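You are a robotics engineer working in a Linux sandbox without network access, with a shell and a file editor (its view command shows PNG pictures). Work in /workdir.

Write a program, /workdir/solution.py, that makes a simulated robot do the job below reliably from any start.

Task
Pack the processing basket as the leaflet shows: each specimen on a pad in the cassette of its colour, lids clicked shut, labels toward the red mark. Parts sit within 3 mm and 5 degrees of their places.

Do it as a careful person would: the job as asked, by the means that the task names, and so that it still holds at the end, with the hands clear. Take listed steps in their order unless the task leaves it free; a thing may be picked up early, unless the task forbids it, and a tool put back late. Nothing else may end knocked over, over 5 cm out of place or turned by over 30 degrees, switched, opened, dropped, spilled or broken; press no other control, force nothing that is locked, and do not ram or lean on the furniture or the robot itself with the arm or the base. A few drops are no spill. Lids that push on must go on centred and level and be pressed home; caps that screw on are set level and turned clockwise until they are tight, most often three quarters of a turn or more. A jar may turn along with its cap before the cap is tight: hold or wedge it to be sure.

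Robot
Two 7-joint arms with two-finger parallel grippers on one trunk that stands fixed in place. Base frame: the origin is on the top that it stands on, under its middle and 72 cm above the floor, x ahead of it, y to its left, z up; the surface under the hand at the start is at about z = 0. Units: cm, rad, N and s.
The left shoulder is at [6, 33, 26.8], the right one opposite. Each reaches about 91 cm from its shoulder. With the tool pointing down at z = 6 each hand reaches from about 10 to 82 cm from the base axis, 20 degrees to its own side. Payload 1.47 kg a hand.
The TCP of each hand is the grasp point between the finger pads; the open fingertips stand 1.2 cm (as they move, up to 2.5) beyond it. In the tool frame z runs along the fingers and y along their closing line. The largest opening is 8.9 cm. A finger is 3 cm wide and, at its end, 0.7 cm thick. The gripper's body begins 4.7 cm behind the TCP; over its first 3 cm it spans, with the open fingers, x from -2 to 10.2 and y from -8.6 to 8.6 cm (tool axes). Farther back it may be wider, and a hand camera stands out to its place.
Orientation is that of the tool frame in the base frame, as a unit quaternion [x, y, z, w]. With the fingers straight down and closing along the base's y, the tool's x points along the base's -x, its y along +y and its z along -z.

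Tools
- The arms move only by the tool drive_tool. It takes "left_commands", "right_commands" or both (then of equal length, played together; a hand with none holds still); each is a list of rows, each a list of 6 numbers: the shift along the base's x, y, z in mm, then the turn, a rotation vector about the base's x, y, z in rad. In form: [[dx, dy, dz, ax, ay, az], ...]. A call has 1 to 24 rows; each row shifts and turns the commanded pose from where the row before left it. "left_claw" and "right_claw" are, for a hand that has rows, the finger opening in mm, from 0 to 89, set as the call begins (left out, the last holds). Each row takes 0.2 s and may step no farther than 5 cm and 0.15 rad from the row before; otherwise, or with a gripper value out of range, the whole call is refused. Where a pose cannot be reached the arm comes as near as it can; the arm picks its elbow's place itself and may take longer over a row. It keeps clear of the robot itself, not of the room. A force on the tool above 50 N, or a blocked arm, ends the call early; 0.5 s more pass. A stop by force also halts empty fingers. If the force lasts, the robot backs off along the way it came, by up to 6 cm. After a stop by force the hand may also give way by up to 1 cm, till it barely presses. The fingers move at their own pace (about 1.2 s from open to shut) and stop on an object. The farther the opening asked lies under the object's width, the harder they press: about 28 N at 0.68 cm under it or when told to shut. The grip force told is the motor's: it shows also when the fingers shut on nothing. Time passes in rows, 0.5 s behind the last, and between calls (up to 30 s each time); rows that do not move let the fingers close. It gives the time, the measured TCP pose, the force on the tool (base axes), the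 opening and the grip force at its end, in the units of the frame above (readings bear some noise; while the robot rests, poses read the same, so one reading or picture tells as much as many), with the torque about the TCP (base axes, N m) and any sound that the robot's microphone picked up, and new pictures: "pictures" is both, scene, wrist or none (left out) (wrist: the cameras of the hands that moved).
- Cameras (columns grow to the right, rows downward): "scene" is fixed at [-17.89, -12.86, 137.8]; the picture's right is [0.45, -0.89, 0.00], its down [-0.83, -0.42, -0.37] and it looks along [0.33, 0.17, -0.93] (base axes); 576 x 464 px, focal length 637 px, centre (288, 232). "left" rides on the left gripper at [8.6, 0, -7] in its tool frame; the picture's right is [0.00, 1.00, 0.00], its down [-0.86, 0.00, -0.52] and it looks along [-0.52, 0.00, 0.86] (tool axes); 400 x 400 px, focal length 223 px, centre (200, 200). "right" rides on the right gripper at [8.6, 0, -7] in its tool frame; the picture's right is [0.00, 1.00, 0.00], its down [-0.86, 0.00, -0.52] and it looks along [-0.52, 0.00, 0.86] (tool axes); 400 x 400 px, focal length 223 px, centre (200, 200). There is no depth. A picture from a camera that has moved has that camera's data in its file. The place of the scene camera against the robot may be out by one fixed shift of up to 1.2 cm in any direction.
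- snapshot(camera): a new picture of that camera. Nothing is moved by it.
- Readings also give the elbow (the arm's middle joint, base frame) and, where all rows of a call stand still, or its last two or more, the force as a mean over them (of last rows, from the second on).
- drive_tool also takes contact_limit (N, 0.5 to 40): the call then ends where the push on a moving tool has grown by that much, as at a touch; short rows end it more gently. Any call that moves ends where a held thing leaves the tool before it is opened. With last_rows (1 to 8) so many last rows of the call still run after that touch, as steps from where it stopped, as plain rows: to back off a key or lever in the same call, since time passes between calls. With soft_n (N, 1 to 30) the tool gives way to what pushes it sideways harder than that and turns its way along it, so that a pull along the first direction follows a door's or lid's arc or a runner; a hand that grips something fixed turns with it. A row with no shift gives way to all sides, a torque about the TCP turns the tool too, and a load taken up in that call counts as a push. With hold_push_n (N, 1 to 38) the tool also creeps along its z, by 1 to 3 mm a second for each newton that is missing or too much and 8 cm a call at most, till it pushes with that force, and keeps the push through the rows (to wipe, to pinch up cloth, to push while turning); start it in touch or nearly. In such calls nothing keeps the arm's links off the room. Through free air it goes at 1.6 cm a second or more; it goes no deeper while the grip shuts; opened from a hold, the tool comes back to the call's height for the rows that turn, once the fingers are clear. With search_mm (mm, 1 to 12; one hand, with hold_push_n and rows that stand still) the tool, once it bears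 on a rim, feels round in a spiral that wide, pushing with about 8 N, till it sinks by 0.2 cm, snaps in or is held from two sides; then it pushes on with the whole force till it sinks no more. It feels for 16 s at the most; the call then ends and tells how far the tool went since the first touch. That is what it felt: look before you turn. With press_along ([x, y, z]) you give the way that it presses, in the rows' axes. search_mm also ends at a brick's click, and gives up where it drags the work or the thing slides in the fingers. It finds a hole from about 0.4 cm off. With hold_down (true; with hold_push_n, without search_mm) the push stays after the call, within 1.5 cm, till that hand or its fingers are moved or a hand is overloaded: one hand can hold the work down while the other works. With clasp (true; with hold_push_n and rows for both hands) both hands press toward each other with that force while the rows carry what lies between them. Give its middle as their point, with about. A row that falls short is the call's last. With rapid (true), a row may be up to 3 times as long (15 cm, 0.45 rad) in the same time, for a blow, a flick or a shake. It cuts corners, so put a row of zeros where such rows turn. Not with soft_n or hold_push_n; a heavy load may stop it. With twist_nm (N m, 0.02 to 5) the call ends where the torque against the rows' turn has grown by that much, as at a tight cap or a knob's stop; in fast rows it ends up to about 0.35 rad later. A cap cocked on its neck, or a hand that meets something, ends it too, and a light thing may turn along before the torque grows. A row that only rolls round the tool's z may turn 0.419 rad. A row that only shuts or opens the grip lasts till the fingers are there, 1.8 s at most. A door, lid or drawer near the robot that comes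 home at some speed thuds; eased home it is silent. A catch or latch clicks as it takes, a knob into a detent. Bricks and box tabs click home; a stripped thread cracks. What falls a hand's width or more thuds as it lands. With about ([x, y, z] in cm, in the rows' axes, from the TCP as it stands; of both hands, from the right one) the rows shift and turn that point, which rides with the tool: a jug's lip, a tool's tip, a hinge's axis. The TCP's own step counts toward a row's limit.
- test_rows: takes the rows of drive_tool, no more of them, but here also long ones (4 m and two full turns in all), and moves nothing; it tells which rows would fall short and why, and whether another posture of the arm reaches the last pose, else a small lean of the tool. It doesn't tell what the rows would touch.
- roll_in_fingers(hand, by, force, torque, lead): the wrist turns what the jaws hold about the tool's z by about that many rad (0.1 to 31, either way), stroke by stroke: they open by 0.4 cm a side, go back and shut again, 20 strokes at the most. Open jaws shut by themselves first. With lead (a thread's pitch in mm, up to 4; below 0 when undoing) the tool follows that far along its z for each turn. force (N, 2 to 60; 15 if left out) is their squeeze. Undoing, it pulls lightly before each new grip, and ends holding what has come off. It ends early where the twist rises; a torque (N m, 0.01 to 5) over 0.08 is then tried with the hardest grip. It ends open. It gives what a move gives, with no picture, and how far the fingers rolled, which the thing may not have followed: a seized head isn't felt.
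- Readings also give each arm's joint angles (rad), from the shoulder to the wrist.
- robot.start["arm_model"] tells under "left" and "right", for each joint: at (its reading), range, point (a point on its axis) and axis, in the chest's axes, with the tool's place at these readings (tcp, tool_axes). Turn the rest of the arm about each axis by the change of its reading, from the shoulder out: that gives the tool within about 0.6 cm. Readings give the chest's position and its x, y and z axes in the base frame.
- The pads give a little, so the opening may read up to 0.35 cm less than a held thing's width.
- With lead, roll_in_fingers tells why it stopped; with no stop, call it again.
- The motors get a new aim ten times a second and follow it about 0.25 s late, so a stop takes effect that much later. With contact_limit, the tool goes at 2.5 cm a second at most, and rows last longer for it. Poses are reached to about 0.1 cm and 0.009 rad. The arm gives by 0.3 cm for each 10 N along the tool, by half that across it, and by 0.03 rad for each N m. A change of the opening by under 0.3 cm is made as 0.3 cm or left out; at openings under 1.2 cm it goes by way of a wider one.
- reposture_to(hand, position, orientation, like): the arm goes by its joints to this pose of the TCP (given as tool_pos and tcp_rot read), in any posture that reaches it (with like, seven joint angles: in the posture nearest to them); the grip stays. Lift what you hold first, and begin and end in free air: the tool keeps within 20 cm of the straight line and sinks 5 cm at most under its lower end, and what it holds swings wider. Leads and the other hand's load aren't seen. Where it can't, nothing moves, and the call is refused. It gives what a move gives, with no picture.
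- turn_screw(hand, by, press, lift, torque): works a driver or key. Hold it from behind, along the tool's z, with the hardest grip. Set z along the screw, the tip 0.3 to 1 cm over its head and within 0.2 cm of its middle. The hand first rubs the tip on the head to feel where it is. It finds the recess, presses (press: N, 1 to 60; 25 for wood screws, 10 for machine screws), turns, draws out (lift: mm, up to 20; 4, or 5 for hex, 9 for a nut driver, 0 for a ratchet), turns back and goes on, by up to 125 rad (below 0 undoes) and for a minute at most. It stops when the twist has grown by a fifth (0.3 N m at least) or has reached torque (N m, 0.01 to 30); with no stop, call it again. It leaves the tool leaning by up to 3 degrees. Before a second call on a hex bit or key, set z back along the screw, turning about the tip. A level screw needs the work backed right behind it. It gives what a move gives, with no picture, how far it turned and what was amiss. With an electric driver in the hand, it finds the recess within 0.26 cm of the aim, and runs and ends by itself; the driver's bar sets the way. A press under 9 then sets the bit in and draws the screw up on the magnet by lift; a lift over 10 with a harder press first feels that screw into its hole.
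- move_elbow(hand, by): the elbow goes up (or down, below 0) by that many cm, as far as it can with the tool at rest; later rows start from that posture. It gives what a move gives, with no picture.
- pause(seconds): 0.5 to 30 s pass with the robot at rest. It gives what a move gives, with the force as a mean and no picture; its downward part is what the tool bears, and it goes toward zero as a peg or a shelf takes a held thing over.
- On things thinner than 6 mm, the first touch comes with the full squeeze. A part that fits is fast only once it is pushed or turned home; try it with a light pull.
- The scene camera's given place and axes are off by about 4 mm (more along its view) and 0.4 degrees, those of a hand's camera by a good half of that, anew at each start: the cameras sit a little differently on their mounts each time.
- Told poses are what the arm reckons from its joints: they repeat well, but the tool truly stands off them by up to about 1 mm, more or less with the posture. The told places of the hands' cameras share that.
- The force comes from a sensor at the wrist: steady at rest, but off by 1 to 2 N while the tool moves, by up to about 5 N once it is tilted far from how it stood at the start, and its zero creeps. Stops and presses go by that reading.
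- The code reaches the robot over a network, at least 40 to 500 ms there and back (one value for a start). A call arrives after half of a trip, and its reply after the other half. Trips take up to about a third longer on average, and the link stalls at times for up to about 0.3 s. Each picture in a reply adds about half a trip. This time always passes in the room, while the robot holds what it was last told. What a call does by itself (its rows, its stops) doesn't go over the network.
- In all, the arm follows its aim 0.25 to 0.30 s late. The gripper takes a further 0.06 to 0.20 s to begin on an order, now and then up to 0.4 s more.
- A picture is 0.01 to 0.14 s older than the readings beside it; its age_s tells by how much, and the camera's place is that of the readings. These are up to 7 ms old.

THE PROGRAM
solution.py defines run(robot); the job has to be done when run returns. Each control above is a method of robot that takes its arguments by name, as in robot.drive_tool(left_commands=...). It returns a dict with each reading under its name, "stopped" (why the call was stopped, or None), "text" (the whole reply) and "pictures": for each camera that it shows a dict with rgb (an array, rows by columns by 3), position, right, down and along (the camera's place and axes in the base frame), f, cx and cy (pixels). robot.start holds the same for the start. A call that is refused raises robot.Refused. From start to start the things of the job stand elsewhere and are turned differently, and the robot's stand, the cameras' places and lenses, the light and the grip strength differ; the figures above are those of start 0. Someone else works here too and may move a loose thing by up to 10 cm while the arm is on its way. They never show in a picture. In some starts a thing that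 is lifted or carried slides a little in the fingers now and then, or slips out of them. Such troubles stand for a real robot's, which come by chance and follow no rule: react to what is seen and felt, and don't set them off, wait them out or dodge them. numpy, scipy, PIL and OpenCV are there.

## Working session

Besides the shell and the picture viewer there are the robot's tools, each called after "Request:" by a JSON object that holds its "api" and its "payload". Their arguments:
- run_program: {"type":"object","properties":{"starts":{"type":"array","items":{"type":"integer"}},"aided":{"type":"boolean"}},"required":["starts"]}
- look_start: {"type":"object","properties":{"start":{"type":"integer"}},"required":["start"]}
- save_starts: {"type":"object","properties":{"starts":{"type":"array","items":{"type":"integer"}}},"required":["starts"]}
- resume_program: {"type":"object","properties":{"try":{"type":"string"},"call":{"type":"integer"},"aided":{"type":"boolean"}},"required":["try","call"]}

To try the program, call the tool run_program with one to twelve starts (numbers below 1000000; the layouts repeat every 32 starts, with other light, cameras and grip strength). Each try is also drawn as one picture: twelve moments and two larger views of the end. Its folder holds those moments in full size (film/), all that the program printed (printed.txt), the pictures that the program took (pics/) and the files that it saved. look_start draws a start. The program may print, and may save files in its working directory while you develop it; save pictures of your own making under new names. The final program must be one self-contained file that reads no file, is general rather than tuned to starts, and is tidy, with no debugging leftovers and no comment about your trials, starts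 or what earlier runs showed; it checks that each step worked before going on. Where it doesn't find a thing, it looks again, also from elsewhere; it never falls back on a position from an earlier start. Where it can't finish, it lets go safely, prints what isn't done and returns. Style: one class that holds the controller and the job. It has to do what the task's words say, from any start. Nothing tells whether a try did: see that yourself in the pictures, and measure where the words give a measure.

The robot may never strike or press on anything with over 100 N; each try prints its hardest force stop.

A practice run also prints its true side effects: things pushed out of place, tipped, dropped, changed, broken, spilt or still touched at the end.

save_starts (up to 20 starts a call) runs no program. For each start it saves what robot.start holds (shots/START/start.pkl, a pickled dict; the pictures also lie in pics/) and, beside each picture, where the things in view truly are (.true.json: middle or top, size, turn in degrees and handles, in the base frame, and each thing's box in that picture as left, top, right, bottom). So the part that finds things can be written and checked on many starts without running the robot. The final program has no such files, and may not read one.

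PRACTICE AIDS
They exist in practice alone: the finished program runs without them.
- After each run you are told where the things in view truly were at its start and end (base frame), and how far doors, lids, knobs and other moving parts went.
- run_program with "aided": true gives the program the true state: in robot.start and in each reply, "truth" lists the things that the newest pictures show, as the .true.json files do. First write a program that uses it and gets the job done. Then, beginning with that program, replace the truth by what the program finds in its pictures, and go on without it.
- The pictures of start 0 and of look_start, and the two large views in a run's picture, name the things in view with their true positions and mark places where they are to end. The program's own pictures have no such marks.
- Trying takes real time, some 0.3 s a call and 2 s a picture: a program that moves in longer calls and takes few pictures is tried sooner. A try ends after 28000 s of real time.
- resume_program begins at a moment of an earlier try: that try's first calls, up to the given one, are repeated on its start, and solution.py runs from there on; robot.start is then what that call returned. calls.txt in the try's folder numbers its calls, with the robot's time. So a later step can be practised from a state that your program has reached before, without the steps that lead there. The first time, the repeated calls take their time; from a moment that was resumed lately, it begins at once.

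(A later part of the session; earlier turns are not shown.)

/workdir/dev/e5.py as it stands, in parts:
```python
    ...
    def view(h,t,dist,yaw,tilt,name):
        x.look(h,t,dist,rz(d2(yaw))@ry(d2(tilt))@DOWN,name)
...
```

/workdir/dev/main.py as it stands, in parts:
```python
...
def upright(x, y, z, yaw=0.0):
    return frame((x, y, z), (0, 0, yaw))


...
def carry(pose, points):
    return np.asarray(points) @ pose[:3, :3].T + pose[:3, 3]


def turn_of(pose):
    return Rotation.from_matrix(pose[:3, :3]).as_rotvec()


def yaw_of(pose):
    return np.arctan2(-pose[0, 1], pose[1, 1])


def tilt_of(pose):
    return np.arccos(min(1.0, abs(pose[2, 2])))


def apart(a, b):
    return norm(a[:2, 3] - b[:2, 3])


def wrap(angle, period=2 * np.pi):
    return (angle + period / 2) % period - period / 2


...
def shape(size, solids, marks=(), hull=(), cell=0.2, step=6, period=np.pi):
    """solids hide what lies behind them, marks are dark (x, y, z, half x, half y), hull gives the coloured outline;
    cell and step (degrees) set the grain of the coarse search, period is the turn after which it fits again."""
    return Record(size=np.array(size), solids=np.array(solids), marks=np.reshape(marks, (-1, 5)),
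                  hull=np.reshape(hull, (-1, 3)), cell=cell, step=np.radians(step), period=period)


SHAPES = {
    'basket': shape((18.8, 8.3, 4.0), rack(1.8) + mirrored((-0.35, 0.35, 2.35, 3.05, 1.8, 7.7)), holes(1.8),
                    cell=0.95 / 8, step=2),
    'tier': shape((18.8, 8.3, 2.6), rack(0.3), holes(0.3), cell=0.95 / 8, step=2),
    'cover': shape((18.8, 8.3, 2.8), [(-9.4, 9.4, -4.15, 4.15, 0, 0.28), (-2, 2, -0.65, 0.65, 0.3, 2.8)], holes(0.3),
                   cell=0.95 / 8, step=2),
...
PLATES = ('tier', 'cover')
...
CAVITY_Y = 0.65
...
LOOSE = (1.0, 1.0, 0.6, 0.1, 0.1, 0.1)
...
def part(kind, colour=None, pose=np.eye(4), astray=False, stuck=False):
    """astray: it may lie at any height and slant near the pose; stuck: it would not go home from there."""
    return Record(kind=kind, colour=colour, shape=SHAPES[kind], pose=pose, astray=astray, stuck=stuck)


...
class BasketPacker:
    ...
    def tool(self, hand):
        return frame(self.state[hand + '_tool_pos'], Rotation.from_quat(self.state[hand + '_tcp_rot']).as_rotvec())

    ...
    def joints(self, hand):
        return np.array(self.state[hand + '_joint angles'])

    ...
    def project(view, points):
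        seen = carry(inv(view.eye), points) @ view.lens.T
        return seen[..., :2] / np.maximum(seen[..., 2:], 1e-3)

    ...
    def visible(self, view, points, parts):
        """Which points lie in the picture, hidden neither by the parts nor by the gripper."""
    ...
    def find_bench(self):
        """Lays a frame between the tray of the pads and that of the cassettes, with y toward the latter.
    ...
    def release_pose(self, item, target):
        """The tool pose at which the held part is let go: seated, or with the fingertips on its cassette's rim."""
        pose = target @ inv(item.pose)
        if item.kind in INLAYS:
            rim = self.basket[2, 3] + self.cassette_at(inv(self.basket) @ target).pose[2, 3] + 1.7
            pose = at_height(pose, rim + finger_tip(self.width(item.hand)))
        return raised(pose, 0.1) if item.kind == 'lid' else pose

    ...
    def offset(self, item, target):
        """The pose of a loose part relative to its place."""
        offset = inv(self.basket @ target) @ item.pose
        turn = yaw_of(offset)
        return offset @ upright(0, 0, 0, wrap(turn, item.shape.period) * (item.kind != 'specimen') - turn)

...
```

```bash
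cd /workdir; sed -n 850,1300p dev/main.py
```

```text
        half = (width + GRIPS[item.kind].room) / 2
        section = [(y, 0) for y in np.arange(width / 2 + 0.1, half + 0.6, 0.25)] + [(half + y, z) for y, z in FLANK]
        points = carry(pose, [(x, side * y, finger_tip(width) - z)
                              for x in np.linspace(-1.5, 1.5, 11) for side in (1, -1) for y, z in section])
        lifts = [0, (points[:, 2].min() - min(item.pose[2, 3], 0.4)) / pose[2, 2]]
        for p in self.placed(self.packed, self.basket) if apart(pose, self.basket) < 20 else ():
            enter, leave = pierce(p.pose, p.shape.solids, points, -pose[:3, 2])
            lifts += list(leave[enter < leave] + 0.05)
        return max(lifts)

    def grasps(self, item):
        """Ways to hold a part: the tool's pose in its frame, the width held, where the fingers go, and a cost.
        Only the proper ones, upright and in the middle, are good to pack with."""
        grip = GRIPS[item.kind]
        for crosswise, flip, side, lean in product((0, 1), (1, -1), (0, 1, -1), (0, -0.2, 0.2, -0.35, 0.4, -0.6, 0.6, 0.8)):
            width, length = (grip.length, grip.width) if crosswise else (grip.width, grip.length)
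            if width > 8.5:
                continue
            tips = 0.15 if crosswise and item.kind == 'cassette' else grip.tips
            middle = upright(0, 0, tips, grip.across + (crosswise + flip - 1) * np.pi / 2) @ DOWN
            pose = (middle @ frame((flip * side * min(1.7, length / 2 - 1), 0, 0), (0, lean, 0))
                    @ upright(np.clip(5 * lean, -1.5, 1.5), 0, -finger_tip(width)))
            lift = self.headroom(item, item.pose @ pose, width)
            pose = pose @ upright(0, 0, -lift)
            edge = np.linspace(-length / 2, length / 2, 41) * (item.kind != 'specimen')
            x, _, z = carry(inv(pose) @ middle, [(x, 0, tips - item.shape.size[2]) for x in edge]).T
            bite = finger_tip(width) - z[abs(x) < 1.5].min(initial=9)
            if bite > 0.15:
                makeshift = 1.5 * crosswise + abs(side) + 3 * abs(lean)
                yield Record(pose=pose, width=width, spot=(crosswise, side), proper=not makeshift,
                             cost=makeshift + 3 * bool(makeshift) + min(lift / bite, 1 / bite))

    @staticmethod
    def alike(item, pose):
        """The poses in which a part looks and fits as in this one."""
        return [pose @ upright(0, 0, 0, turn) for turn in np.arange(0, 6, item.shape.period)]

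    def hover(self, item, target, failed):
        """Brings over the part the hand that can most easily take it, shunning the spots where it failed."""
        def way(hand, grasp):
            low = item.pose @ grasp.pose
            alone = self.strain(hand, low)
            places = self.alike(item, self.basket @ target) if grasp.proper and alone < np.inf else []
            cost, later = min([(alone + 3 + 3 * grasp.proper, [])] + [(self.strain(hand, low, pose @ grasp.pose),
                              [pose @ grasp.pose]) for pose in places], key=lambda option: option[0])
            return cost + grasp.cost + 3 * failed.count(grasp.spot) + 0.3 * (hand in self.parked), hand, grasp, later

        grasps = list(self.grasps(item))
        for choice, limit in (([grasp for grasp in grasps if grasp.proper], 7), (grasps, 40)):
            ways = sorted((way(hand, grasp) for hand in HANDS for grasp in choice), key=lambda way: way[0])
            for cost, item.hand, item.grasp, later in ways[:8]:
                low = item.pose @ item.grasp.pose
                if cost < limit:
                    self.make_way(item.hand)
                    self.rise(item.hand)
                    self.set_opening(item.hand, item.grasp.width + GRIPS[item.kind].room)
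                    if self.travel(item.hand, self.above(low, 7), [low], later):
                        return True
        return False

    @staticmethod
    def resting(item, pose):
        """Snaps a measured pose to the surface that the part lies on."""
        rest = min(GRIPS[item.kind].rests, key=lambda z: abs(z - pose[2, 3]))
        if tilt_of(pose) > (0.2 if item.kind == 'specimen' else 0.07):
            return pose
        return upright(*pose[:2, 3], rest if abs(rest - pose[2, 3]) < 0.25 else pose[2, 3], yaw_of(pose))

    def pick(self, item, target):
        """Looks until the part is found lying still, then takes it, unless it has fallen into its place.
        False if it is not there or cannot be taken."""
        failed = []
        for _ in range(7):
            if item.astray and not self.examine(item):
                return False
            if item.astray and not item.stuck and self.is_lodged(item, target):
                return True
            if not self.hover(item, target, failed):
                break
            before, high = item.pose, self.look(item.hand)
            if not item.astray and not self.inspect(high, item):
                item.astray = True
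            elif apart(before, item.pose) < 2 and norm(turn_of(inv(before) @ item.pose)) < 0.3 \
                    and self.crowding(item.hand, item.pose @ item.grasp.pose) < np.inf:
                if self.close_on(item, high):
                    return True
                failed.append(item.grasp.spot)
        if self.in_basket(item.pose):
            self.sightings.insert(0, part(item.kind, item.colour, item.pose, astray=True))
        return False

    def close_on(self, item, high):
        """Comes down on a part, looking again from close by, then grips it and lifts it a little."""
        hand, grasp, grip = item.hand, item.grasp, GRIPS[item.kind]
        ready = grasp.pose @ upright(0, 0, grip.tips - item.shape.size[2] - 1.3)
        if self.feel(hand, item.pose @ ready, 0.5, 8):
            return False
        fit = self.fit([high, self.look(hand)], [part(item.kind, item.colour)], item.pose, LOOSE,
                       self.placed(self.packed, self.basket))
        if fit.share > 0.7:
            item.pose = self.resting(item, fit.pose)
        elif not item.astray:
            return False
        low = item.pose @ grasp.pose
        self.feel(hand, item.pose @ ready, 0.5, 8)
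        if not self.feel(hand, low, 0.25) and norm(miss := (low - self.tool(hand))[:3, 3]) > 0.1:
            self.feel(hand, frame(miss) @ low)
        if self.tool(hand)[2, 3] < low[2, 3] + 0.3:
            self.set_opening(hand, grasp.width - grip.squeeze)
            if abs(self.width(hand) - grasp.width) < 0.25:
                if item.kind == 'pad' and item.pose[2, 3] == grip.rests[-1] and not item.astray:
                    self.tray_yaw += wrap(yaw_of(item.pose) - self.tray_yaw, np.pi)
                item.origin, item.pose = item.pose, inv(self.tool(hand)) @ item.pose
                item.pose[1, 3] = 0
                self.held = item
                if not self.feel(hand, self.aim[hand] @ upright(0, 0, -2.5), 0.5, 8):
                    return True
                self.held, item.pose, item.astray = None, item.origin, True
            self.set_opening(hand, grasp.width + grip.room)
        return False

    def check_hold(self, hand):
        item = self.held
        if item and item.hand == hand and self.width(hand) < item.grasp.width - GRIPS[item.kind].squeeze + 0.12:
            self.held = None
            self.sightings.insert(0, part(item.kind, item.colour, self.tool(hand) @ item.pose, astray=True))
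            raise Setback(f'the {item.kind} left the fingers')

    def let_go(self):
        item, self.held = self.held, None
        self.set_opening(item.hand, item.grasp.width + 0.7)
        self.move(item.hand, self.aim[item.hand] @ upright(0, 0, -2), step=0.7)

    def clear_spots(self, item):
        """Looks round for poses on the table with only plain surface under and around the held part."""
        half = item.shape.size[:2] / 2 + 2
        patch = np.array([(x, y, 0.2) for x, y in product(*(np.linspace(-h, h, int(6 * h)) for h in half))])
        here = self.polar(item.hand, self.aim[item.hand])[1]
        for bearing in sorted((-0.8, -0.3, 0.3, 0.8), key=lambda bearing: abs(bearing - here)):
            station = self.outward(item.hand, 42, bearing, TRAVEL_Z + 3)
            if self.overhang(station) or not self.travel(item.hand, station):
                continue
            view = self.look(item.hand)
            smooth = cv2.GaussianBlur(np.log(view.rgb + 10), (0, 0), 1)
            busy = cv2.morphologyEx(smooth, cv2.MORPH_GRADIENT, np.ones((3, 3))).max(2)
            spots = []
            for x, y, yaw in product(range(-22, 11, 2), range(-22, 23, 2), np.arange(4) * np.pi / 4):
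                pose = upright(*carry(view.tool, (x, y, 0))[:2], 0, self.tray_yaw + yaw)
                if 22 < self.polar(item.hand, pose)[0] < 56 and apart(pose, self.basket) > 11 + half.max() \
                        and ((inv(self.bench) @ pose)[:2, 3] < (30, 38)).all():
                    spots.append((self.sample(view, busy, carry(pose, patch)).max(), pose))
            held = self.placed([item], view.tool)
            yield from islice((pose for score, pose in sorted(spots, key=lambda spot: spot[0])
                               if score < 0.12 and self.visible(view, carry(pose, patch), held).all()), 4)

    def set_aside(self):
        """Puts the held part down where it can be taken anew: on a clear spot, or else back where it lay."""
        item = self.held
        for spot in chain(self.clear_spots(item), [item.origin]):
            lows = [spot @ upright(0, 0, 0, turn) @ inv(item.pose) for turn in (0, np.pi)]
            low = min(lows, key=lambda pose: self.strain(item.hand, pose))
            if (spot is item.origin or self.strain(item.hand, low) < 10) and self.travel(item.hand, self.above(low), [low]):
                if self.feel(item.hand, raised(low, 1.5), 0.5, 8) or self.feel(item.hand, raised(low, -1), 0.3):
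                    self.sightings.insert(0, part(item.kind, item.colour, self.tool(item.hand) @ item.pose))
                    return self.let_go()
        raise Setback(f'there is no clear spot for the {item.kind}')

    # ------------------------------------------------------------------ placing

    def measure_hold(self, view, against=None):
        """Updates how the part sits in the fingers; returns it as it stands in the room."""
        item = self.held
        alone, expected = [part(item.kind, item.colour)], view.tool @ item.pose
        axis = int(GRIPS[item.kind].across == 0)
        slack = np.array([0.5, 0.5, 0.1 if item.kind == 'pad' else 0.3, 0.005, 0.005, 0.005])
        slack[axis], slack[3 + axis] = 0.04, 0.06
        best = self.fit([view], alone, expected, slack, against=against)
        if best.share < 0.85 or len(item.shape.marks):
            guesses = [raised(expected, -drop) @ frame(turn=pitch * np.eye(3)[axis])
                       for drop in (0, 0.35, 0.7) for pitch in (0, 0.06, -0.06, 0.13, -0.13)]
            pose = max((self.search([view], alone, guess, 1.5, 0)[0] for guess in guesses), key=lambda match: match[0])[1]
            best = max(best, self.fit([view], alone, pose, slack, against=against), key=lambda fit: fit.count)
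        if best.share < 0.5:
            raise Setback(f'the {item.kind} is not seen in the fingers')
        item.pose = inv(view.tool) @ best.pose
        slip = item.pose @ item.grasp.pose
        if tilt_of(slip) > 0.16 or norm(slip[:2, 3]) > 1:
            raise Setback(f'the {item.kind} has slid too far in the fingers')
        return part(item.kind, item.colour, best.pose)

    def release_pose(self, item, target):
        """The tool pose at which the held part is let go: seated, or with the fingertips on its cassette's rim."""
        pose = target @ inv(item.pose)
        if item.kind in INLAYS:
            rim = self.basket[2, 3] + self.cassette_at(inv(self.basket) @ target).pose[2, 3] + 1.7
            pose = at_height(pose, rim + finger_tip(self.width(item.hand)))
        return raised(pose, 0.1) if item.kind == 'lid' else pose

    def cassette_at(self, target):
        """The uppermost cassette on the target's side of the basket."""
        return [p for p in self.packed if p.kind == 'cassette' and p.pose[0, 3] * target[0, 3] > 0][-1]

    def backdrop(self, item, target):
        """The colour against which a part shows in its place."""
        return self.cassette_at(target).colour if item.kind == 'pad' else 'teal' if item.kind == 'specimen' else None

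    def viewpoints(self, item, low):
        """Poses near the place of release from which the camera sees past the held part."""
        top = at_height(low, max(self.above(low)[2, 3], low[2, 3] + 5.5))
        if item.kind in PLATES:
            return sorted((top @ upright(-3, side * 12, 0) for side in (1, -1)), key=lambda pose: self.strain(item.hand, pose))
        return [top @ upright(-back, 0, 0) for back in (5, 2.5, 0)]

    def approach(self, item, target):
        """Carries the part to a viewpoint at the basket and looks until the basket is found standing still."""
        hand = item.hand
        for _ in range(5):
            before = self.basket
            goals = sorted(self.alike(item, target), key=lambda goal: self.strain(hand, before @ goal @ inv(item.pose)))
            for goal in goals:
                low = self.release_pose(item, before @ goal)
                if any(self.travel(hand, pose, [at_height(low, pose[2, 3]), low]) for pose in self.viewpoints(item, low)):
                    break
            else:
                raise Setback(f'the place of the {item.kind} is out of reach')
            view = self.look(hand)
            held = self.measure_hold(view)
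            if not self.track_basket(view, [held]):
                self.seek_basket(hand)
            elif apart(before, self.basket) < 0.5 and abs(wrap(yaw_of(before) - yaw_of(self.basket))) < 0.06:
                return goal
        raise Setback('the basket was not found standing still')

    def seek_basket(self, hand):
        """Looks for the basket from higher up and from the sides."""
        for x, y in ((-4, 0), (-4, 12), (-4, -12), (8, 0), (-14, 0)):
            pose = at_height(frame((self.basket - self.aim[hand])[:3, 3]) @ self.aim[hand], 20) @ upright(x, y, 0)
            if self.travel(hand, pose):
                view = self.look(hand)
                if self.track_basket(view, self.placed([self.held], view.tool) if self.held else []):
                    return
        raise Setback('the basket is lost from sight')

    def settle(self, hand, goal):
        """Moves to a pose and takes out what the arm then misses of it."""
        self.move(hand, goal)
        for _ in range(2):
            miss = (goal - self.tool(hand))[:3, 3] * (1, 1, 0)
            if norm(miss) > 0.05:
                self.move(hand, frame(miss) @ self.aim[hand])

    def lower(self, item, goal):
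        """Sets the held part down, feeling round if it catches on an edge; False if it does not get there."""
        hand, grip = item.hand, GRIPS[item.kind]
        low = self.release_pose(item, self.basket @ goal)
        self.move(hand, at_height(low, self.aim[hand][2, 3]))
        if self.feel(hand, raised(low, grip.entry), 0.5, 8):
            return False
        view = self.look(hand)
        held = self.measure_hold(view, self.backdrop(item, goal))
        fit = self.fit([view], self.packed, self.basket, LEVEL, [held])
        if fit.probes > 30 and fit.share < 0.4:
            return False
        low = self.release_pose(item, self.basket @ goal)
        self.settle(hand, raised(low, grip.entry - 0.3))
        for x, y in NUDGES:
            if x or y:
                self.settle(hand, at_height(low @ upright(x, y, 0), self.aim[hand][2, 3] + 0.3))
            self.feel(hand, at_height(self.aim[hand], low[2, 3] - 0.5))
            gap = self.tool(hand)[2, 3] - low[2, 3]
            if gap < grip.play:
                if item.kind not in INLAYS and gap > 0.2:
                    self.drive(hand, [self.aim[hand]] * int(6 + 5 * gap), hold_push_n=10)
                return gap > -0.4
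        return False

    def place(self, item, target):
        """Brings the held part to its place and lets go."""
        for _ in range(2):
            goal = self.approach(item, target)
            if self.lower(item, goal):
                self.let_go()
                item.pose = self.basket @ goal
                return
        raise Setback(f'the {item.kind} did not go into its place')

    def offset(self, item, target):
        """The pose of a loose part relative to its place."""
        offset = inv(self.basket @ target) @ item.pose
        turn = yaw_of(offset)
        return offset @ upright(0, 0, 0, wrap(turn, item.shape.period) * (item.kind != 'specimen') - turn)

    def is_lodged(self, item, target):
        """Whether a loose part lies so near its place that it can be slid or pressed home."""
        offset = self.offset(item, target)
        if item.kind in INLAYS:
            return norm(offset[:2, 3]) < 1.6 and offset[2, 3] < 1 and abs(yaw_of(offset)) < 0.3
        return norm(offset[:2, 3]) < 0.33 and offset[2, 3] < GRIPS[item.kind].play and abs(yaw_of(offset)) < 0.07

    def view_seat(self, item):
        """Updates the pose of a part that should lie in its place; False if it does not show there."""
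        hand, back = item.hand, 0 if item.kind in PLATES else 4.5
        goal = inv(self.basket) @ item.pose
        self.rise(hand, 3.5)
        viewpoint = at_height(frame((item.pose - self.aim[hand])[:3, 3]) @ self.aim[hand], self.aim[hand][2, 3]) @ upright(-back, 0, 0)
        if self.reachable(hand, [viewpoint]):
            self.move(hand, viewpoint)
        view = self.look(hand)
        if back:
            self.track_basket(view, [item], wide=False)
        inlay = item.kind in INLAYS
        slack = (0.3, 0.3, 0.05, 0.01, 0.01, 0.05) if inlay else (0.3, 0.3, 0.3, 0.05, 0.05, 0.05)
        fit = self.lock([view], [part(item.kind, item.colour if inlay else None)], self.basket @ goal, slack,
                        self.placed(self.packed, self.basket), self.backdrop(item, goal))
        if fit.share > 0.6:
            item.pose = fit.pose
        return fit.share > 0.6

    def touch(self, item):
        """Sets the shut fingertips on the middle of a part in the basket."""
        hand = item.hand
        self.set_opening(hand, 0)
        face = upright(*carry(item.pose, (0, 0, GRIPS[item.kind].press)), yaw_of(self.basket))
        lows = [raised(face, finger_tip(0)) @ upright(0, 0, 0, turn) @ DOWN for turn in (np.pi / 2, -np.pi / 2)]
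        for low in sorted(lows, key=lambda pose: norm(turn_of(inv(self.aim[hand]) @ pose))):
            if self.travel(hand, self.above(low, 3), [low]):
                if self.feel(hand, raised(low, 0.7), 0.5, 8) or self.feel(hand, raised(low, -1)):
                    return True
        return False

    def press(self, item):
        """Presses a part home, harder each time; True if it clicks."""
        for force in (14, 26, 38) if self.touch(item) else ():
            if not self.state['heard']:
                self.drive(item.hand, [self.aim[item.hand]] * 6, hold_push_n=force)
        return bool(self.state['heard'])

    def slide(self, item, target):
        """Draws a pad or specimen to its place under a light push."""
        goal = item.pose @ inv(self.offset(item, target))
        if self.touch(item):
            start = self.aim[item.hand]
            end = at_height(goal @ inv(levelled(item.pose)) @ start, start[2, 3])
            self.drive(item.hand, [start] * 3 + self.between(start, end, 0.12) + [end] * 3, hold_push_n=4)
            item.pose = goal

    def seat(self, item, target):
        """Makes sure that the part sits in its place, sliding or pressing it home if need be."""
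        for limit in (0.16, 0.2, 0.24, 0.28):
            if not ((self.view_seat(item) or self.examine(item)) and self.is_lodged(item, target)):
                break
            offset = self.offset(item, target)
            home = abs(offset[2, 3]) / 0.35 + tilt_of(offset) / 0.09 < 1.3
            if item.kind == 'lid':
                home = home and self.press(item)
            elif item.kind in INLAYS:
                home = home and norm(offset[:2, 3]) < (limit if item.kind == 'specimen' else 0.28)
                if not home:
                    self.slide(item, target)
            elif not home:
                self.press(item)
                item.pose = item.pose @ inv(offset)
            if home:
                return self.packed.append(part(item.kind, item.colour, target @ at_height(levelled(offset), 0)))
        self.sightings.insert(0, part(item.kind, item.colour, item.pose, astray=True, stuck=True))
        raise Setback(f'the {item.kind} does not sit in its place')

    def note(self, *_):
        pass

    def install(self, kind, colour, target):
        """Fetches a part and puts it at the target, a pose in the basket's frame."""
        problem = Setback(f'no {kind} was found that could be taken')
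        for item in islice(self.survey(kind, colour), 12):
            try:
                if self.pick(item, target):
                    if self.held and item.grasp.proper:
                        self.place(item, target)
                    if not self.held:
                        return self.seat(item, target)
            except Setback as setback:
                problem = setback
                self.note(setback)
            with suppress(Setback):
                if self.held:
                    self.set_aside()
            if self.held:
                break
        raise problem

    # ------------------------------------------------------------------ the job

    def run(self):
        try:
            self.find_bench()
            self.find_basket()
            for kind, colour, x, z in LEAFLET:
                target = upright(x, 0, z)
                if kind in INLAYS + ('lid',):
                    target = self.cassette_at(target).pose @ upright(0, CAVITY_Y, z)
                if kind == 'specimen':
                    target[:2, 3] = (target[:2, 3] + (x, CAVITY_Y)) / 2
                self.install(kind, colour, target)
            print('The basket is packed.')
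        except Setback as setback:
            left = [f'{colour} {kind}' if colour else kind for kind, colour, *_ in LEAFLET[len(self.packed) - 1:]]
            print(f'Stopped, as {setback}. Not packed:', ', '.join(left))
        self.withdraw()

    def withdraw(self):
        """Puts down what is still held and takes both hands out of the way."""
        with suppress(Setback):
            if self.held:
                self.set_aside()
        for hand in sorted(HANDS, key=lambda hand: hand in self.parked):
            with suppress(Setback):
                self.park(hand)


def run(robot):
    BasketPacker(robot).run()
```

```bash
cd /workdir; cat dev/debug.py; echo ------; cat dev/off.py; echo ------; cat dev/show.py; echo -----; cat dev/ed.py
```

```text
# ======== development harness ========
import pickle, time, traceback
np.set_printoptions(precision=2, suppress=True, linewidth=200)
LOG = open('log.txt', 'w')
def log(*a): print(*a, file=LOG, flush=True)
def loud(*a): log(*a); print(*a)
def fmt(T): return '[%.2f %.2f %.2f y%.1f t%.1f]' % (*T[:3, 3], np.degrees(yaw_of(T)), np.degrees(tilt_of(T)))
NAMES = {'basket': 'processing', 'tier': 'upper tier', 'cover': 'basket cover', 'cassette': 'large cassette', 'lid': 'cassette lid', 'pad': 'biopsy', 'specimen': 'inked'}
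class Spy:
    def __init__(s, robot): s.r = robot; s.Refused = robot.Refused; s.start = robot.start; s.n = 0; s.truth = None; s.pic = None; s.refused = 0
    def __getattr__(s, name):
        f = getattr(s.r, name)
        def call(**kw):
            try: r = f(**kw)
            except s.Refused as e:
                s.refused += 1; log('  #%d REFUSED' % s.n, name, str(e)[:60], kw.get('hand'), np.round(kw.get('position', 0), 1), np.round(kw.get('like', 0), 1), 'from', np.round(s.owner.joints(kw['hand']), 1) if 'hand' in kw else ''); raise
            s.n += 1
            if name == 'snapshot': s.truth = r.get('truth'); s.pic = r['pictures'][kw['camera']]
            elif name == 'test_rows':
                if 'every row' not in r['text']: log('  #%d test' % s.n, r['text'][:150].replace('\n', ' '))
            else:
                h = kw.get('hand') or ('left' if 'left_commands' in kw else 'right')
                if r['stopped'] or r.get('heard') or 'short' in r['text'] or h + '_claw' in kw or 'hold_push_n' in kw:
                    log('  #%d' % s.n, name[:5], h, 't', r['t'], r[h + '_tool_pos'], 'F', r[h + '_force'], 'w', r[h + '_width'], r[h + '_finger_force'], 'q', np.round(r[h + '_joint angles'], 1), r.get('heard') or '', (r['stopped'] or '').replace('the force on the tool changed by as much as was asked', 'TOUCH').split('; the commanded')[0][:140], r['text'][:200] if 'short' in r['text'] else '')
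            return r
        return call
class Debug(BasketPacker):
    def __init__(s, robot):
        super().__init__(Spy(robot)); s.robot.owner = s; s.views = []; s.t0 = time.time(); s.lastfit = ''; s.seats = []; s.step = ''
    def true(s, kind, pose):
        c = [t for t in s.robot.truth or [] if NAMES[kind] in t['name']]
        if not c: return ''
        t = min(c, key=lambda t: norm(np.array(t['centre']) - carry(pose, (0, 0, SHAPES[kind].size[2] / 2))))
        d = carry(pose, (0, 0, SHAPES[kind].size[2] / 2 if kind != 'basket' else 3.85)) - t['centre']
        return 'err %s yaw %.1f tilt %s' % (d, np.degrees(wrap(yaw_of(pose) - np.radians(t['yaw']), SHAPES[kind].period)), t['tilt'])
    def true_seat(s, kind, target):
        T = s.robot.truth or []
        c = [t for t in T if NAMES[kind] in t['name']]; b = [t for t in T if NAMES['basket'] in t['name']]
        if not c or not b: return None
        B = upright(*b[0]['centre'][:2], 0, np.radians(b[0]['yaw']))
        if abs(wrap(yaw_of(B) - yaw_of(s.basket))) > 1: return 'BASKET FLIPPED'
        G = B @ upright(np.sign(target[0, 3]) * 4.1 * (kind not in PLATES), CAVITY_Y * (kind in ('pad', 'specimen', 'lid')), target[2, 3] + SHAPES[kind].size[2] / 2)
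        t = min(c, key=lambda t: norm(t['centre'] - G[:3, 3]))
        return np.r_[carry(inv(G), t['centre']), np.degrees(wrap(np.radians(t['yaw']) - yaw_of(G), SHAPES[kind].period)), t['tilt']]
    def look(s, hand):
        v = super().look(hand); v.n = len(s.views)
        s.views.append(dict(hand=hand, pic=s.robot.pic, truth=s.robot.truth, state={k: x for k, x in s.state.items() if k.startswith(hand)}, mount=s.mount.get(hand), call=s.robot.n, basket=s.basket, tray_yaw=s.tray_yaw,
                            packed=[(p.kind, p.colour, p.pose) for p in s.packed], held=s.held and (s.held.kind, s.held.colour, s.held.pose)))
        return v
    def detect(s, view, item, centre, radius):
        r = super().detect(view, item, centre, radius); log('  v%d detect' % view.n, item.kind, item.colour, radius, [fmt(p) for p in r]); return r
    def inspect(s, view, item):
        r = super().inspect(view, item); log('  v%d inspect' % view.n, r is not None and fmt(r), r is not None and s.true(item.kind, r), s.lastfit); return r
    def examine(s, hand, item):
        t = time.time(); r = super().examine(hand, item); loud('  v%d examine' % len(s.views), s.step, fmt(item.pose), '->', r is not None and fmt(r), r is not None and s.true(item.kind, r), '%ds' % (time.time() - t)); return r
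    def hover(s, item, *a):
        h, g = super().hover(item, *a); (loud if g.cost else log)('  hover #%d' % s.robot.n, s.step, h, g.spot, 'cost %.1f' % g.cost, fmt(s.aim[h]), np.round(s.joints(h), 1)); return h, g
    def close_on(s, *a):
        r = super().close_on(*a)
        if not r: loud('  close_on failed #%d' % s.robot.n, s.step, s.lastfit)
        return r
    def set_aside(s):
        super().set_aside(); loud('  set aside #%d' % s.robot.n, s.step, fmt(s.sightings[0].pose))
    def fit(s, views, *a, **k):
        r = super().fit(views, *a, **k); s.lastfit = '(%d/%d)' % (r.count, r.probes)
        if len(views) > 1 and a[2] is LOOSE: log('  v%d both' % views[1].n, fmt(r.pose), s.true(a[0][0].kind, r.pose), s.lastfit)
        return r
    def lock(s, *a, **k):
        r = super().lock(*a, **k); s.lastfit = '(%d/%d)' % (r.count, r.probes); return r
    def track_basket(s, view, *a, **k):
        before = s.basket; r = super().track_basket(view, *a, **k); (loud if apart(before, s.basket) > 1.5 else log)('  v%d basket' % view.n, r, fmt(s.basket), s.true('basket', s.basket), s.lastfit); return r
    def solve_mount(s, hand, *a):
        r = super().solve_mount(hand, *a); log('  mount', hand, r, s.mount[hand][:3, 3], turn_of(s.mount[hand]) * 1000, fmt(s.basket), s.true('basket', s.basket)); return r
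    def measure_hold(s, view, *a):
        r = super().measure_hold(view, *a); slip = s.held.pose @ s.held.grasp.pose
        (loud if tilt_of(slip) > 0.06 or norm(slip[:3, 3]) > 0.45 else log)('  v%d hold' % view.n, s.step, fmt(slip), s.true(r.kind, r.pose), s.lastfit); return r
    def lower(s, item, goal):
        n = s.robot.n; r = super().lower(item, goal); (log if r and s.robot.n - n < 9 else loud)('  lower', s.step, r, s.robot.n - n, (s.tool(item.hand) - s.release_pose(item, s.basket @ goal))[:3, 3]); return r
    def press(s, hand, item, goal):
        r = super().press(hand, item, goal); (log if r and item.kind == 'lid' else loud)('  press #%d' % s.robot.n, s.step, r); return r
    def note(s, *a):
        if len(a) == 1 and isinstance(a[0], Exception): loud('SETBACK #%d v%d' % (s.robot.n, len(s.views)), s.step, a[0])
        elif len(a) == 1: log('  v%d entry basket' % (len(s.views) - 1), fmt(inv(s.basket) @ a[0].pose), s.true('basket', a[0].pose), s.lastfit)
        else: s.seat = a[2]; log('  v%d seat' % (len(s.views) - 1), fmt(a[2]), s.true(a[0].kind, a[1].pose), s.lastfit)
    def install(s, kind, colour, target):
        s.step = '%d:%s' % (len(s.packed), kind); log('== %s %s #%d t=%s real=%d' % (s.step, colour, s.robot.n, s.state['t'], time.time() - s.t0))
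        super().install(kind, colour, target)
        e = s.true_seat(kind, target); log('  TRUE', s.step, e); s.seats.append((s.step, e))
def run(robot):
    d = Debug(robot)
    try: d.run()
    except Exception: loud(traceback.format_exc())
    E = [(k, e) for k, e in d.seats if e is not None]
    if E and not any(isinstance(e, str) for _, e in E):
        print('worst true:', [(k, e.round(2).tolist()) for k, e in sorted(E, key=lambda x: -max(norm(x[1][:3]) / 0.3, abs(x[1][3]) / 5, x[1][4] / 5))[:2]])
    elif E: print(E[0])
    loud('calls', d.robot.n, 'refused', d.robot.refused, 'views', len(d.views), 'real', int(time.time() - d.t0))
    pickle.dump(d.views, open('views.pkl', 'wb'))
------
# offline replay of recorded views
import sys, pickle, time, glob
sys.path.insert(0, '/workdir/dev')
from main import *
import main
np.set_printoptions(precision=2, suppress=True, linewidth=200)
def fmt(T): return '[%.2f %.2f %.2f y%.1f t%.1f]' % (*T[:3, 3], np.degrees(yaw_of(T)), np.degrees(tilt_of(T)))
class Fake:
    Refused = Exception
    def __init__(s, start): s.start = start
    def snapshot(s, camera): return {'pictures': {camera: s.pic}}
def packer(start=7):
    return BasketPacker(Fake(pickle.load(open('/workdir/shots/%d/start.pkl' % (start % 32), 'rb'))))
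def views(run): return pickle.load(open('/workdir/runs/%s/views.pkl' % run, 'rb'))
def load(b, d):
    b.robot.pic = d['pic']; b.state.update(d['state']); b.mount[d['hand']] = d['mount']; b.basket = d['basket']
    b.packed = [part(*p) for p in d['packed']]
    b.held = part(*d['held']) if d['held'] else None
    b.tray_yaw = d.get('tray_yaw', -np.pi / 2)
    if b.held: b.held.hand = d['hand']; b.held.grasp = min((g for g in b.grasps(b.held.kind)), key=lambda g: norm((b.held.pose @ g.pose - np.eye(4))))
    return b.look(d['hand'])
def draw(b, view, parts, scale=2.5):
    im = cv2.resize(np.clip(view.rgb[..., ::-1] * 1.2, 0, 255).astype('u1'), None, fx=scale, fy=scale, interpolation=cv2.INTER_CUBIC)
    for p in parts:
        for pts, col in ((p.shape.marks[:, :3], (0, 0, 255)), (p.shape.hull, (255, 0, 255))):
            if len(pts):
                w = carry(p.pose, pts)
                for q, ok in zip(b.project(view, w), b.visible(view, w, parts)):
                    cv2.circle(im, tuple(np.round((q + 0.5) * scale - 0.5).astype(int).tolist()), 2, col if ok else (255, 128, 0), -1)
    return im
------
import sys, pickle, glob, cv2, numpy as np
run, out, cols, sc = sys.argv[1], sys.argv[2], int(sys.argv[3]), float(sys.argv[4])
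V = pickle.load(open(glob.glob('/workdir/runs/%s*/views.pkl' % run)[0], 'rb'))
ims = []
for i in sys.argv[5:]:
    im = cv2.resize(V[int(i)]['pic']['rgb'][..., ::-1], None, fx=sc, fy=sc, interpolation=cv2.INTER_CUBIC)
    cv2.putText(im, 'v' + i, (5, im.shape[0] - 8), 0, 0.7, (0, 255, 255), 2); ims.append(im)
H, W = ims[0].shape[:2]
o = np.zeros((H * ((len(ims) + cols - 1) // cols), W * cols, 3), np.uint8)
for k, i in enumerate(ims): o[H * (k // cols):H * (k // cols) + H, W * (k % cols):W * (k % cols) + W] = i
cv2.imwrite(out, o)
-----
import re
PATH = '/workdir/dev/main.py'
class Ed:
    def __init__(e): e.s = open(PATH).read()
    def sub(e, old, new, many=False):
        assert e.s.count(old) >= 1, old
        assert many or e.s.count(old) == 1, ('many', old)
        e.s = e.s.replace(old, new)
    def method(e, name, new):
        m = re.search(r'(    @staticmethod\n)?    def %s\(.*?(?=\n(    @staticmethod\n    def |    def |    # -----|\ndef ))' % name, e.s, re.S)
        assert m, name
        e.s = e.s[:m.start()] + new.strip('\n') + ('\n' if new.strip() else '') + e.s[m.end() + (0 if new.strip() else 1):]
    def save(e): open(PATH, 'w').write(e.s)
```

```bash
cd /workdir; cat > dev/debug.py <<'EOF'


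# ======== development harness ========
import pickle, time, traceback
np.set_printoptions(precision=2, suppress=True, linewidth=200)
LOG = open('log.txt', 'w')
def log(*a): print(*a, file=LOG, flush=True)
def loud(*a): log('*', *a)
def shout(*a): log('*', *a); print(*a)
def fmt(T): return '[%.2f %.2f %.2f y%.1f t%.1f]' % (*T[:3, 3], np.degrees(yaw_of(T)), np.degrees(tilt_of(T)))
NAMES = {'basket': 'processing', 'tier': 'upper tier', 'cover': 'basket cover', 'cassette': 'large cassette', 'lid': 'cassette lid', 'pad': 'biopsy', 'specimen': 'inked'}
class Spy:
    def __init__(s, robot): s.r = robot; s.Refused = robot.Refused; s.start = robot.start; s.n = 0; s.truth = None; s.pic = None; s.refused = 0
    def __getattr__(s, name):
        f = getattr(s.r, name)
        def call(**kw):
            try: r = f(**kw)
            except s.Refused as e:
                s.refused += 1; log('  #%d REFUSED' % s.n, name, str(e)[:60], kw.get('hand'), np.round(kw.get('position', 0), 1), np.round(kw.get('like', 0), 1), 'from', np.round(s.owner.joints(kw['hand']), 1) if 'hand' in kw else ''); raise
            s.n += 1
            if name == 'snapshot': s.truth = r.get('truth'); s.pic = r['pictures'][kw['camera']]
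            elif name == 'test_rows':
                if 'every row' not in r['text']: log('  #%d test' % s.n, r['text'][:150].replace('\n', ' '))
            else:
                h = kw.get('hand') or ('left' if 'left_commands' in kw else 'right')
                if r['stopped'] or r.get('heard') or 'short' in r['text'] or h + '_claw' in kw or 'hold_push_n' in kw:
                    log('  #%d' % s.n, name[:5], h, 't', r['t'], r[h + '_tool_pos'], 'F', r[h + '_force'], 'w', r[h + '_width'], r[h + '_finger_force'], 'q', np.round(r[h + '_joint angles'], 1), r.get('heard') or '', (r['stopped'] or '').replace('the force on the tool changed by as much as was asked', 'TOUCH').split('; the commanded')[0][:140], r['text'][:200] if 'short' in r['text'] else '')
            return r
        return call
class Debug(BasketPacker):
    def __init__(s, robot):
        super().__init__(Spy(robot)); s.robot.owner = s; s.views = []; s.nv = 0; s.t0 = time.time(); s.lastfit = ''; s.seats = []; s.step = ''; s.events = []
    def flush(s):
        if s.views: pickle.dump(s.views, open('views%03d.pkl' % (s.nv - len(s.views)), 'wb')); s.views = []
    def true(s, kind, pose):
        c = [t for t in s.robot.truth or [] if NAMES[kind] in t['name']]
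        if not c: return ''
        t = min(c, key=lambda t: norm(np.array(t['centre']) - carry(pose, (0, 0, SHAPES[kind].size[2] / 2))))
        d = carry(pose, (0, 0, SHAPES[kind].size[2] / 2 if kind != 'basket' else 3.85)) - t['centre']
        return 'err %s yaw %.1f tilt %s' % (d, np.degrees(wrap(yaw_of(pose) - np.radians(t['yaw']), SHAPES[kind].period)), t['tilt'])
    def true_seat(s, kind, target):
        T = s.robot.truth or []
        c = [t for t in T if NAMES[kind] in t['name']]; b = [t for t in T if NAMES['basket'] in t['name']]
        if not c or not b: return None
        B = upright(*b[0]['centre'][:2], 0, np.radians(b[0]['yaw']))
        if abs(wrap(yaw_of(B) - yaw_of(s.basket))) > 1: return 'BASKET FLIPPED'
        G = B @ upright(np.sign(target[0, 3]) * 4.1 * (kind not in PLATES), CAVITY_Y * (kind in ('pad', 'specimen', 'lid')), target[2, 3] + SHAPES[kind].size[2] / 2)
        t = min(c, key=lambda t: norm(t['centre'] - G[:3, 3]))
        if norm(t['centre'] - G[:3, 3]) > 2.2: return None
        return np.r_[carry(inv(G), t['centre']), np.degrees(wrap(np.radians(t['yaw']) - yaw_of(G), SHAPES[kind].period)) * (kind != 'specimen'), t['tilt']]
    def look(s, hand):
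        v = super().look(hand); v.n = s.nv; s.nv += 1
        pic = dict(s.robot.pic); pic['rgb'] = cv2.imencode('.png', pic['rgb'])[1]
        s.views.append(dict(hand=hand, pic=pic, truth=s.robot.truth, state={k: x for k, x in s.state.items() if k.startswith(hand)}, mount=s.mount.get(hand), call=s.robot.n, basket=s.basket, tray_yaw=s.tray_yaw, bench=s.bench,
                            packed=[(p.kind, p.colour, p.pose) for p in s.packed], sightings=[(p.kind, p.colour, p.pose) for p in s.sightings],
                            held=s.held and (s.held.kind, s.held.colour, s.held.pose), grasp=s.held and vars(s.held.grasp)))
        if len(s.views) >= 60: s.flush()
        return v
    def detect(s, view, item, centre, radius):
        r = super().detect(view, item, centre, radius); log('  v%d detect' % view.n, item.kind, item.colour, radius, [fmt(p) for p in r]); return r
    def inspect(s, view, item):
        r = super().inspect(view, item); (log if r else loud)('  v%d inspect' % view.n, s.step, r, fmt(item.pose), s.true(item.kind, item.pose), s.lastfit); return r
    def examine(s, item):
        t = time.time(); p = item.pose; r = super().examine(item); loud('  v%d examine' % (s.nv - 1), s.step, fmt(p), '->', r and fmt(item.pose), s.true(item.kind, item.pose), '%ds' % (time.time() - t)); return r
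    def hover(s, item, *a):
        t = time.time(); r = super().hover(item, *a)
        if r: h, g = item.hand, item.grasp; (log if g.proper else loud)('  hover #%d' % s.robot.n, s.step, h, g.spot, 'cost %.1f' % g.cost, fmt(s.aim[h]), np.round(s.joints(h), 1), '%ds' % (time.time() - t))
        else: loud('  hover FAILED #%d' % s.robot.n, s.step, fmt(item.pose), '%ds' % (time.time() - t))
        return r
    def close_on(s, *a):
        r = super().close_on(*a)
        if not r: loud('  close_on failed #%d' % s.robot.n, s.step, s.lastfit)
        return r
    def set_aside(s):
        super().set_aside(); loud('  set aside #%d' % s.robot.n, s.step, fmt(s.sightings[0].pose))
    def fit(s, views, *a, **k):
        r = super().fit(views, *a, **k); s.lastfit = '(%d/%d)' % (r.count, r.probes)
        if len(views) > 1 and a[2] is LOOSE: log('  v%d both' % views[1].n, fmt(r.pose), s.true(a[0][0].kind, r.pose), s.lastfit)
        return r
    def lock(s, *a, **k):
        r = super().lock(*a, **k); s.lastfit = '(%d/%d)' % (r.count, r.probes); return r
    def track_basket(s, view, *a, **k):
        before = s.basket; r = super().track_basket(view, *a, **k); (loud if apart(before, s.basket) > 1.5 and s.step else log)('  v%d basket' % view.n, r, fmt(s.basket), s.true('basket', s.basket), s.lastfit); return r
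    def solve_mount(s, hand, *a):
        r = super().solve_mount(hand, *a); log('  mount', hand, r, s.mount[hand][:3, 3], turn_of(s.mount[hand]) * 1000, fmt(s.basket), s.true('basket', s.basket)); return r
    def measure_hold(s, view, *a):
        r = super().measure_hold(view, *a); slip = s.held.pose @ s.held.grasp.pose
        (loud if tilt_of(slip) > 0.06 or norm(slip[:3, 3]) > 0.45 else log)('  v%d hold' % view.n, s.step, fmt(slip), s.true(r.kind, r.pose), s.lastfit); return r
    def lower(s, item, goal):
        n = s.robot.n; r = super().lower(item, goal); (log if r and s.robot.n - n < 9 else loud)('  lower', s.step, r, s.robot.n - n, (s.tool(item.hand) - s.release_pose(item, s.basket @ goal))[:3, 3]); return r
    def press(s, item):
        r = super().press(item); (log if r and item.kind == 'lid' else loud)('  press #%d' % s.robot.n, s.step, r); return r
    def slide(s, item, target):
        loud('  slide #%d' % s.robot.n, s.step, fmt(s.offset(item, target)), s.true_seat(item.kind, target)); super().slide(item, target)
    def view_seat(s, item):
        r = super().view_seat(item); (log if r else loud)('  v%d seat' % (s.nv - 1), s.step, r, fmt(s.offset(item, s.target)), s.true(item.kind, item.pose), s.lastfit); return r
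    def note(s, e):
        loud('SETBACK #%d v%d' % (s.robot.n, s.nv), s.step, e); s.events.append('%s %s' % (s.step, ' '.join(str(e).split()[2:5])))
    def install(s, kind, colour, target):
        s.target = target; s.step = '%d:%s' % (len(s.packed), kind); log('== %s %s #%d t=%s real=%d' % (s.step, colour, s.robot.n, s.state['t'], time.time() - s.t0))
        super().install(kind, colour, target)
        e = s.true_seat(kind, target); log('  TRUE', s.step, e); s.seats.append((s.step, e))
def run(robot):
    d = Debug(robot)
    try: d.run()
    except Exception: shout(traceback.format_exc()[-700:])
    E = [(k, e) for k, e in d.seats if e is not None]
    if d.events: print(d.events)
    if E and not any(isinstance(e, str) for _, e in E):
        print('worst true:', [(k, e.round(2).tolist()) for k, e in sorted(E, key=lambda x: -max(norm(x[1][:3]) / 0.3, abs(x[1][3]) / 5, x[1][4] / 5))[:2]])
    elif E: print(E[0])
    shout('calls', d.robot.n, 'refused', d.robot.refused, 'views', d.nv, 'real', int(time.time() - d.t0))
    d.flush()
EOF
cat > dev/off.py <<'EOF'
# offline replay of recorded views
import sys, pickle, time, glob
sys.path.insert(0, '/workdir/dev')
from main import *
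import main
np.set_printoptions(precision=2, suppress=True, linewidth=200)
def fmt(T): return '[%.2f %.2f %.2f y%.1f t%.1f]' % (*T[:3, 3], np.degrees(yaw_of(T)), np.degrees(tilt_of(T)))
class Fake:
    Refused = Exception
    def __init__(s, start): s.start = start
    def snapshot(s, camera): return {'pictures': {camera: s.pic}}
def packer(start=7):
    b = BasketPacker(Fake(pickle.load(open('/workdir/shots/%d/start.pkl' % (start % 32), 'rb'))))
    return b
def bench(b):
    b.robot.pic = b.robot.start['pictures']['scene']; b.find_bench()
def views(run):
    return [d for f in sorted(glob.glob('/workdir/runs/%s/views*.pkl' % run)) for d in pickle.load(open(f, 'rb'))]
def rgb(d):
    im = d['pic']['rgb']
    return im if im.ndim == 3 else cv2.imdecode(im, 1)
def load(b, d):
    b.robot.pic = dict(d['pic'], rgb=rgb(d)); b.state.update(d['state']); b.mount[d['hand']] = d['mount']; b.basket = d['basket']
    b.packed = [part(*p) for p in d['packed']]; b.sightings = [part(*p) for p in d.get('sightings', [])]
    b.held = part(*d['held']) if d['held'] else None
    b.tray_yaw = d.get('tray_yaw', -np.pi / 2)
    if d.get('bench') is not None: b.bench = d['bench']
    if b.held: b.held.hand = d['hand']; b.held.grasp = Record(**d['grasp']) if d.get('grasp') else None
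    return b.look(d['hand'])
def draw(b, view, parts, scale=2.5):
    im = cv2.resize(np.clip(view.rgb[..., ::-1] * 1.2, 0, 255).astype('u1'), None, fx=scale, fy=scale, interpolation=cv2.INTER_CUBIC)
    for p in parts:
        for pts, col in ((p.shape.marks[:, :3], (0, 0, 255)), (p.shape.hull, (255, 0, 255))):
            if len(pts):
                w = carry(p.pose, pts)
                for q, ok in zip(b.project(view, w), b.visible(view, w, parts)):
                    cv2.circle(im, tuple(np.round((q + 0.5) * scale - 0.5).astype(int).tolist()), 2, col if ok else (255, 128, 0), -1)
    return im
EOF
cat > dev/show.py <<'EOF'
import sys
sys.path.insert(0, '/workdir/dev')
from off import *
run, out, cols, sc = sys.argv[1], sys.argv[2], int(sys.argv[3]), float(sys.argv[4])
V = views(run)
ims = []
for i in sys.argv[5:]:
    im = cv2.resize(rgb(V[int(i)])[..., ::-1], (int(400 * sc),) * 2, interpolation=cv2.INTER_CUBIC)
    cv2.putText(im, 'v' + i, (5, im.shape[0] - 8), 0, 0.7, (0, 255, 255), 2); ims.append(im)
H, W = ims[0].shape[:2]
o = np.zeros((H * ((len(ims) + cols - 1) // cols), W * cols, 3), np.uint8)
for k, i in enumerate(ims): o[H * (k // cols):H * (k // cols) + H, W * (k % cols):W * (k % cols) + W] = i
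cv2.imwrite(out, o)
EOF
df -h /workdir | tail -1; du -sh runs; ls runs/015_start3 | head -20; du -sh runs/015_start3/*; grep -n "heard\|click" runs/015_start3/log.txt | head -8
```

```text
/dev/vda        252G  1.8G   80G   3% /
236M	runs
calls.txt
film.png
log.txt
printed.txt
solution.py
views.pkl
8.0K	runs/015_start3/calls.txt
1.3M	runs/015_start3/film.png
12K	runs/015_start3/log.txt
4.0K	runs/015_start3/printed.txt
68K	runs/015_start3/solution.py
19M	runs/015_start3/views.pkl
```

```bash
cd /workdir; cat > dev/lint.py <<'EOF'
import ast, builtins, sys, re
src = open(sys.argv[1] if len(sys.argv) > 1 else '/workdir/dev/main.py').read()
tree = ast.parse(src)
top = set(dir(builtins))
for n in tree.body:
    if isinstance(n, (ast.FunctionDef, ast.ClassDef)): top.add(n.name)
    elif isinstance(n, (ast.Import, ast.ImportFrom)): top |= {(a.asname or a.name) for a in n.names}
    elif isinstance(n, ast.Assign): top |= {t.id for t in n.targets}
funcs = [n for n in tree.body if isinstance(n, ast.FunctionDef)] + [m for n in tree.body if isinstance(n, ast.ClassDef) for m in n.body if isinstance(m, ast.FunctionDef)]
for f in funcs:
    st = {n.id for n in ast.walk(f) if isinstance(n, ast.Name) and isinstance(n.ctx, ast.Store)} | {n.arg for n in ast.walk(f) if isinstance(n, ast.arg)} | {n.name for n in ast.walk(f) if isinstance(n, (ast.FunctionDef, ast.ExceptHandler))}
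    ld = {n.id for n in ast.walk(f) if isinstance(n, ast.Name) and isinstance(n.ctx, ast.Load)}
    if ld - st - top: print('undefined', f.name, ld - st - top)
    if st - ld - {'_', 'self', f.name, None}: print('unused', f.name, st - ld - {'_', 'self', f.name, None})
    if len(re.findall(r'\b%s\b' % f.name, src)) < 2: print('never called', f.name)
meths = {f.name for f in funcs} | set(re.findall(r'self\.(\w+)\s*=', src))
print('unknown attrs', set(re.findall(r'self\.(\w+)', src)) - meths)
print('unused top', [n for n in top - set(dir(builtins)) if len(re.findall(r'\b%s\b' % n, src)) < 2])
print('long lines', [i + 1 for i, l in enumerate(src.split('\n')) if len(l) > 125], 'lines', src.count('\n'))
EOF
python3 dev/lint.py; grep -n "lick" runs/015_start29/log.txt | head -5; cat > /tmp/t.py <<'EOF'
import sys; sys.path.insert(0,'/workdir/dev')
from off import *
V=views('015_start29'); b=packer(29); bench(b)
print(len(V))
for i,d in enumerate(V[:40]):
    print(i,d['hand'],d['held'] and d['held'][0],len(d['packed']), end=' | ')
EOF
python3 /tmp/t.py; grep -n "inspect" runs/015_start29/log.txt | head
```

```text
never called __init__
unknown attrs set()
unused top []
long lines [745, 760, 1060, 1154] lines 1270
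79
0 left None 1 | 1 right None 1 | 2 right None 1 | 3 right None 1 | 4 right None 1 | 5 left None 1 | 6 left None 1 | 7 left None 1 | 8 left None 1 | 9 left None 1 | 10 left None 1 | 11 left None 1 | 12 left cassette 1 | 13 left cassette 1 | 14 left None 1 | 15 left None 2 | 16 left None 2 | 17 left None 2 | 18 left None 2 | 19 left None 2 | 20 left cassette 2 | 21 left cassette 2 | 22 left None 2 | 23 right None 3 | 24 right None 3 | 25 right None 3 | 26 right pad 3 | 27 right pad 3 | 28 right None 3 | 29 right None 4 | 30 right None 4 | 31 right pad 4 | 32 right pad 4 | 33 right None 4 | 34 right None 5 | 35 right None 5 | 36 right None 5 | 37 right specimen 5 | 38 right specimen 5 | 39 right None 5 | 18:  v10 inspect [33.40 40.69 0.49 y-86.2 t0.7] err [ 0.01 -0.02  0.04] yaw 0.8 tilt 0 (39/50)
34:  v16 inspect [24.33 20.58 0.48 y-86.2 t0.2] err [ 0.03 -0.02  0.03] yaw 0.8 tilt 0 (24/60)
41:  v18 inspect [24.47 20.02 0.49 y-76.9 t0.3] err [-0.03  0.02  0.04] yaw 0.1 tilt 0 (21/50)
58:  v24 inspect [26.88 -31.32 1.10 y-86.0 t0.6] err [-0.02 -0.02 -0.  ] yaw 0.0 tilt 0 (44/44)
74:  v29 inspect [25.88 -15.36 1.08 y-86.0 t1.4] err [ 0.09 -0.06 -0.02] yaw 0.0 tilt 0 (44/44)
90:  v35 inspect [34.60 -30.81 0.90 y-86.0 t0.0] err [-0.1  -0.01 -0.05] yaw -0.0 tilt 0 (26/26)
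107:  v41 inspect [33.67 -14.85 0.91 y-86.0 t0.0] err [ 0.07 -0.05 -0.04] yaw -0.0 tilt 0 (26/26)
124:  v47 inspect [41.94 -14.30 1.06 y-86.0 t0.3] err [ 0.04 -0.   -0.04] yaw -0.0 tilt 0 (60/60)
145:  v52 inspect [43.48 -38.27 1.07 y-86.1 t0.7] err [ 18.68 -36.48  -2.13] yaw -19.1 tilt 0 (60/60)
167:  v58 inspect [44.69 26.82 0.52 y-86.2 t0.2] err [-0.02  0.01  0.12] yaw 0.8 tilt 0 (213/213)
```

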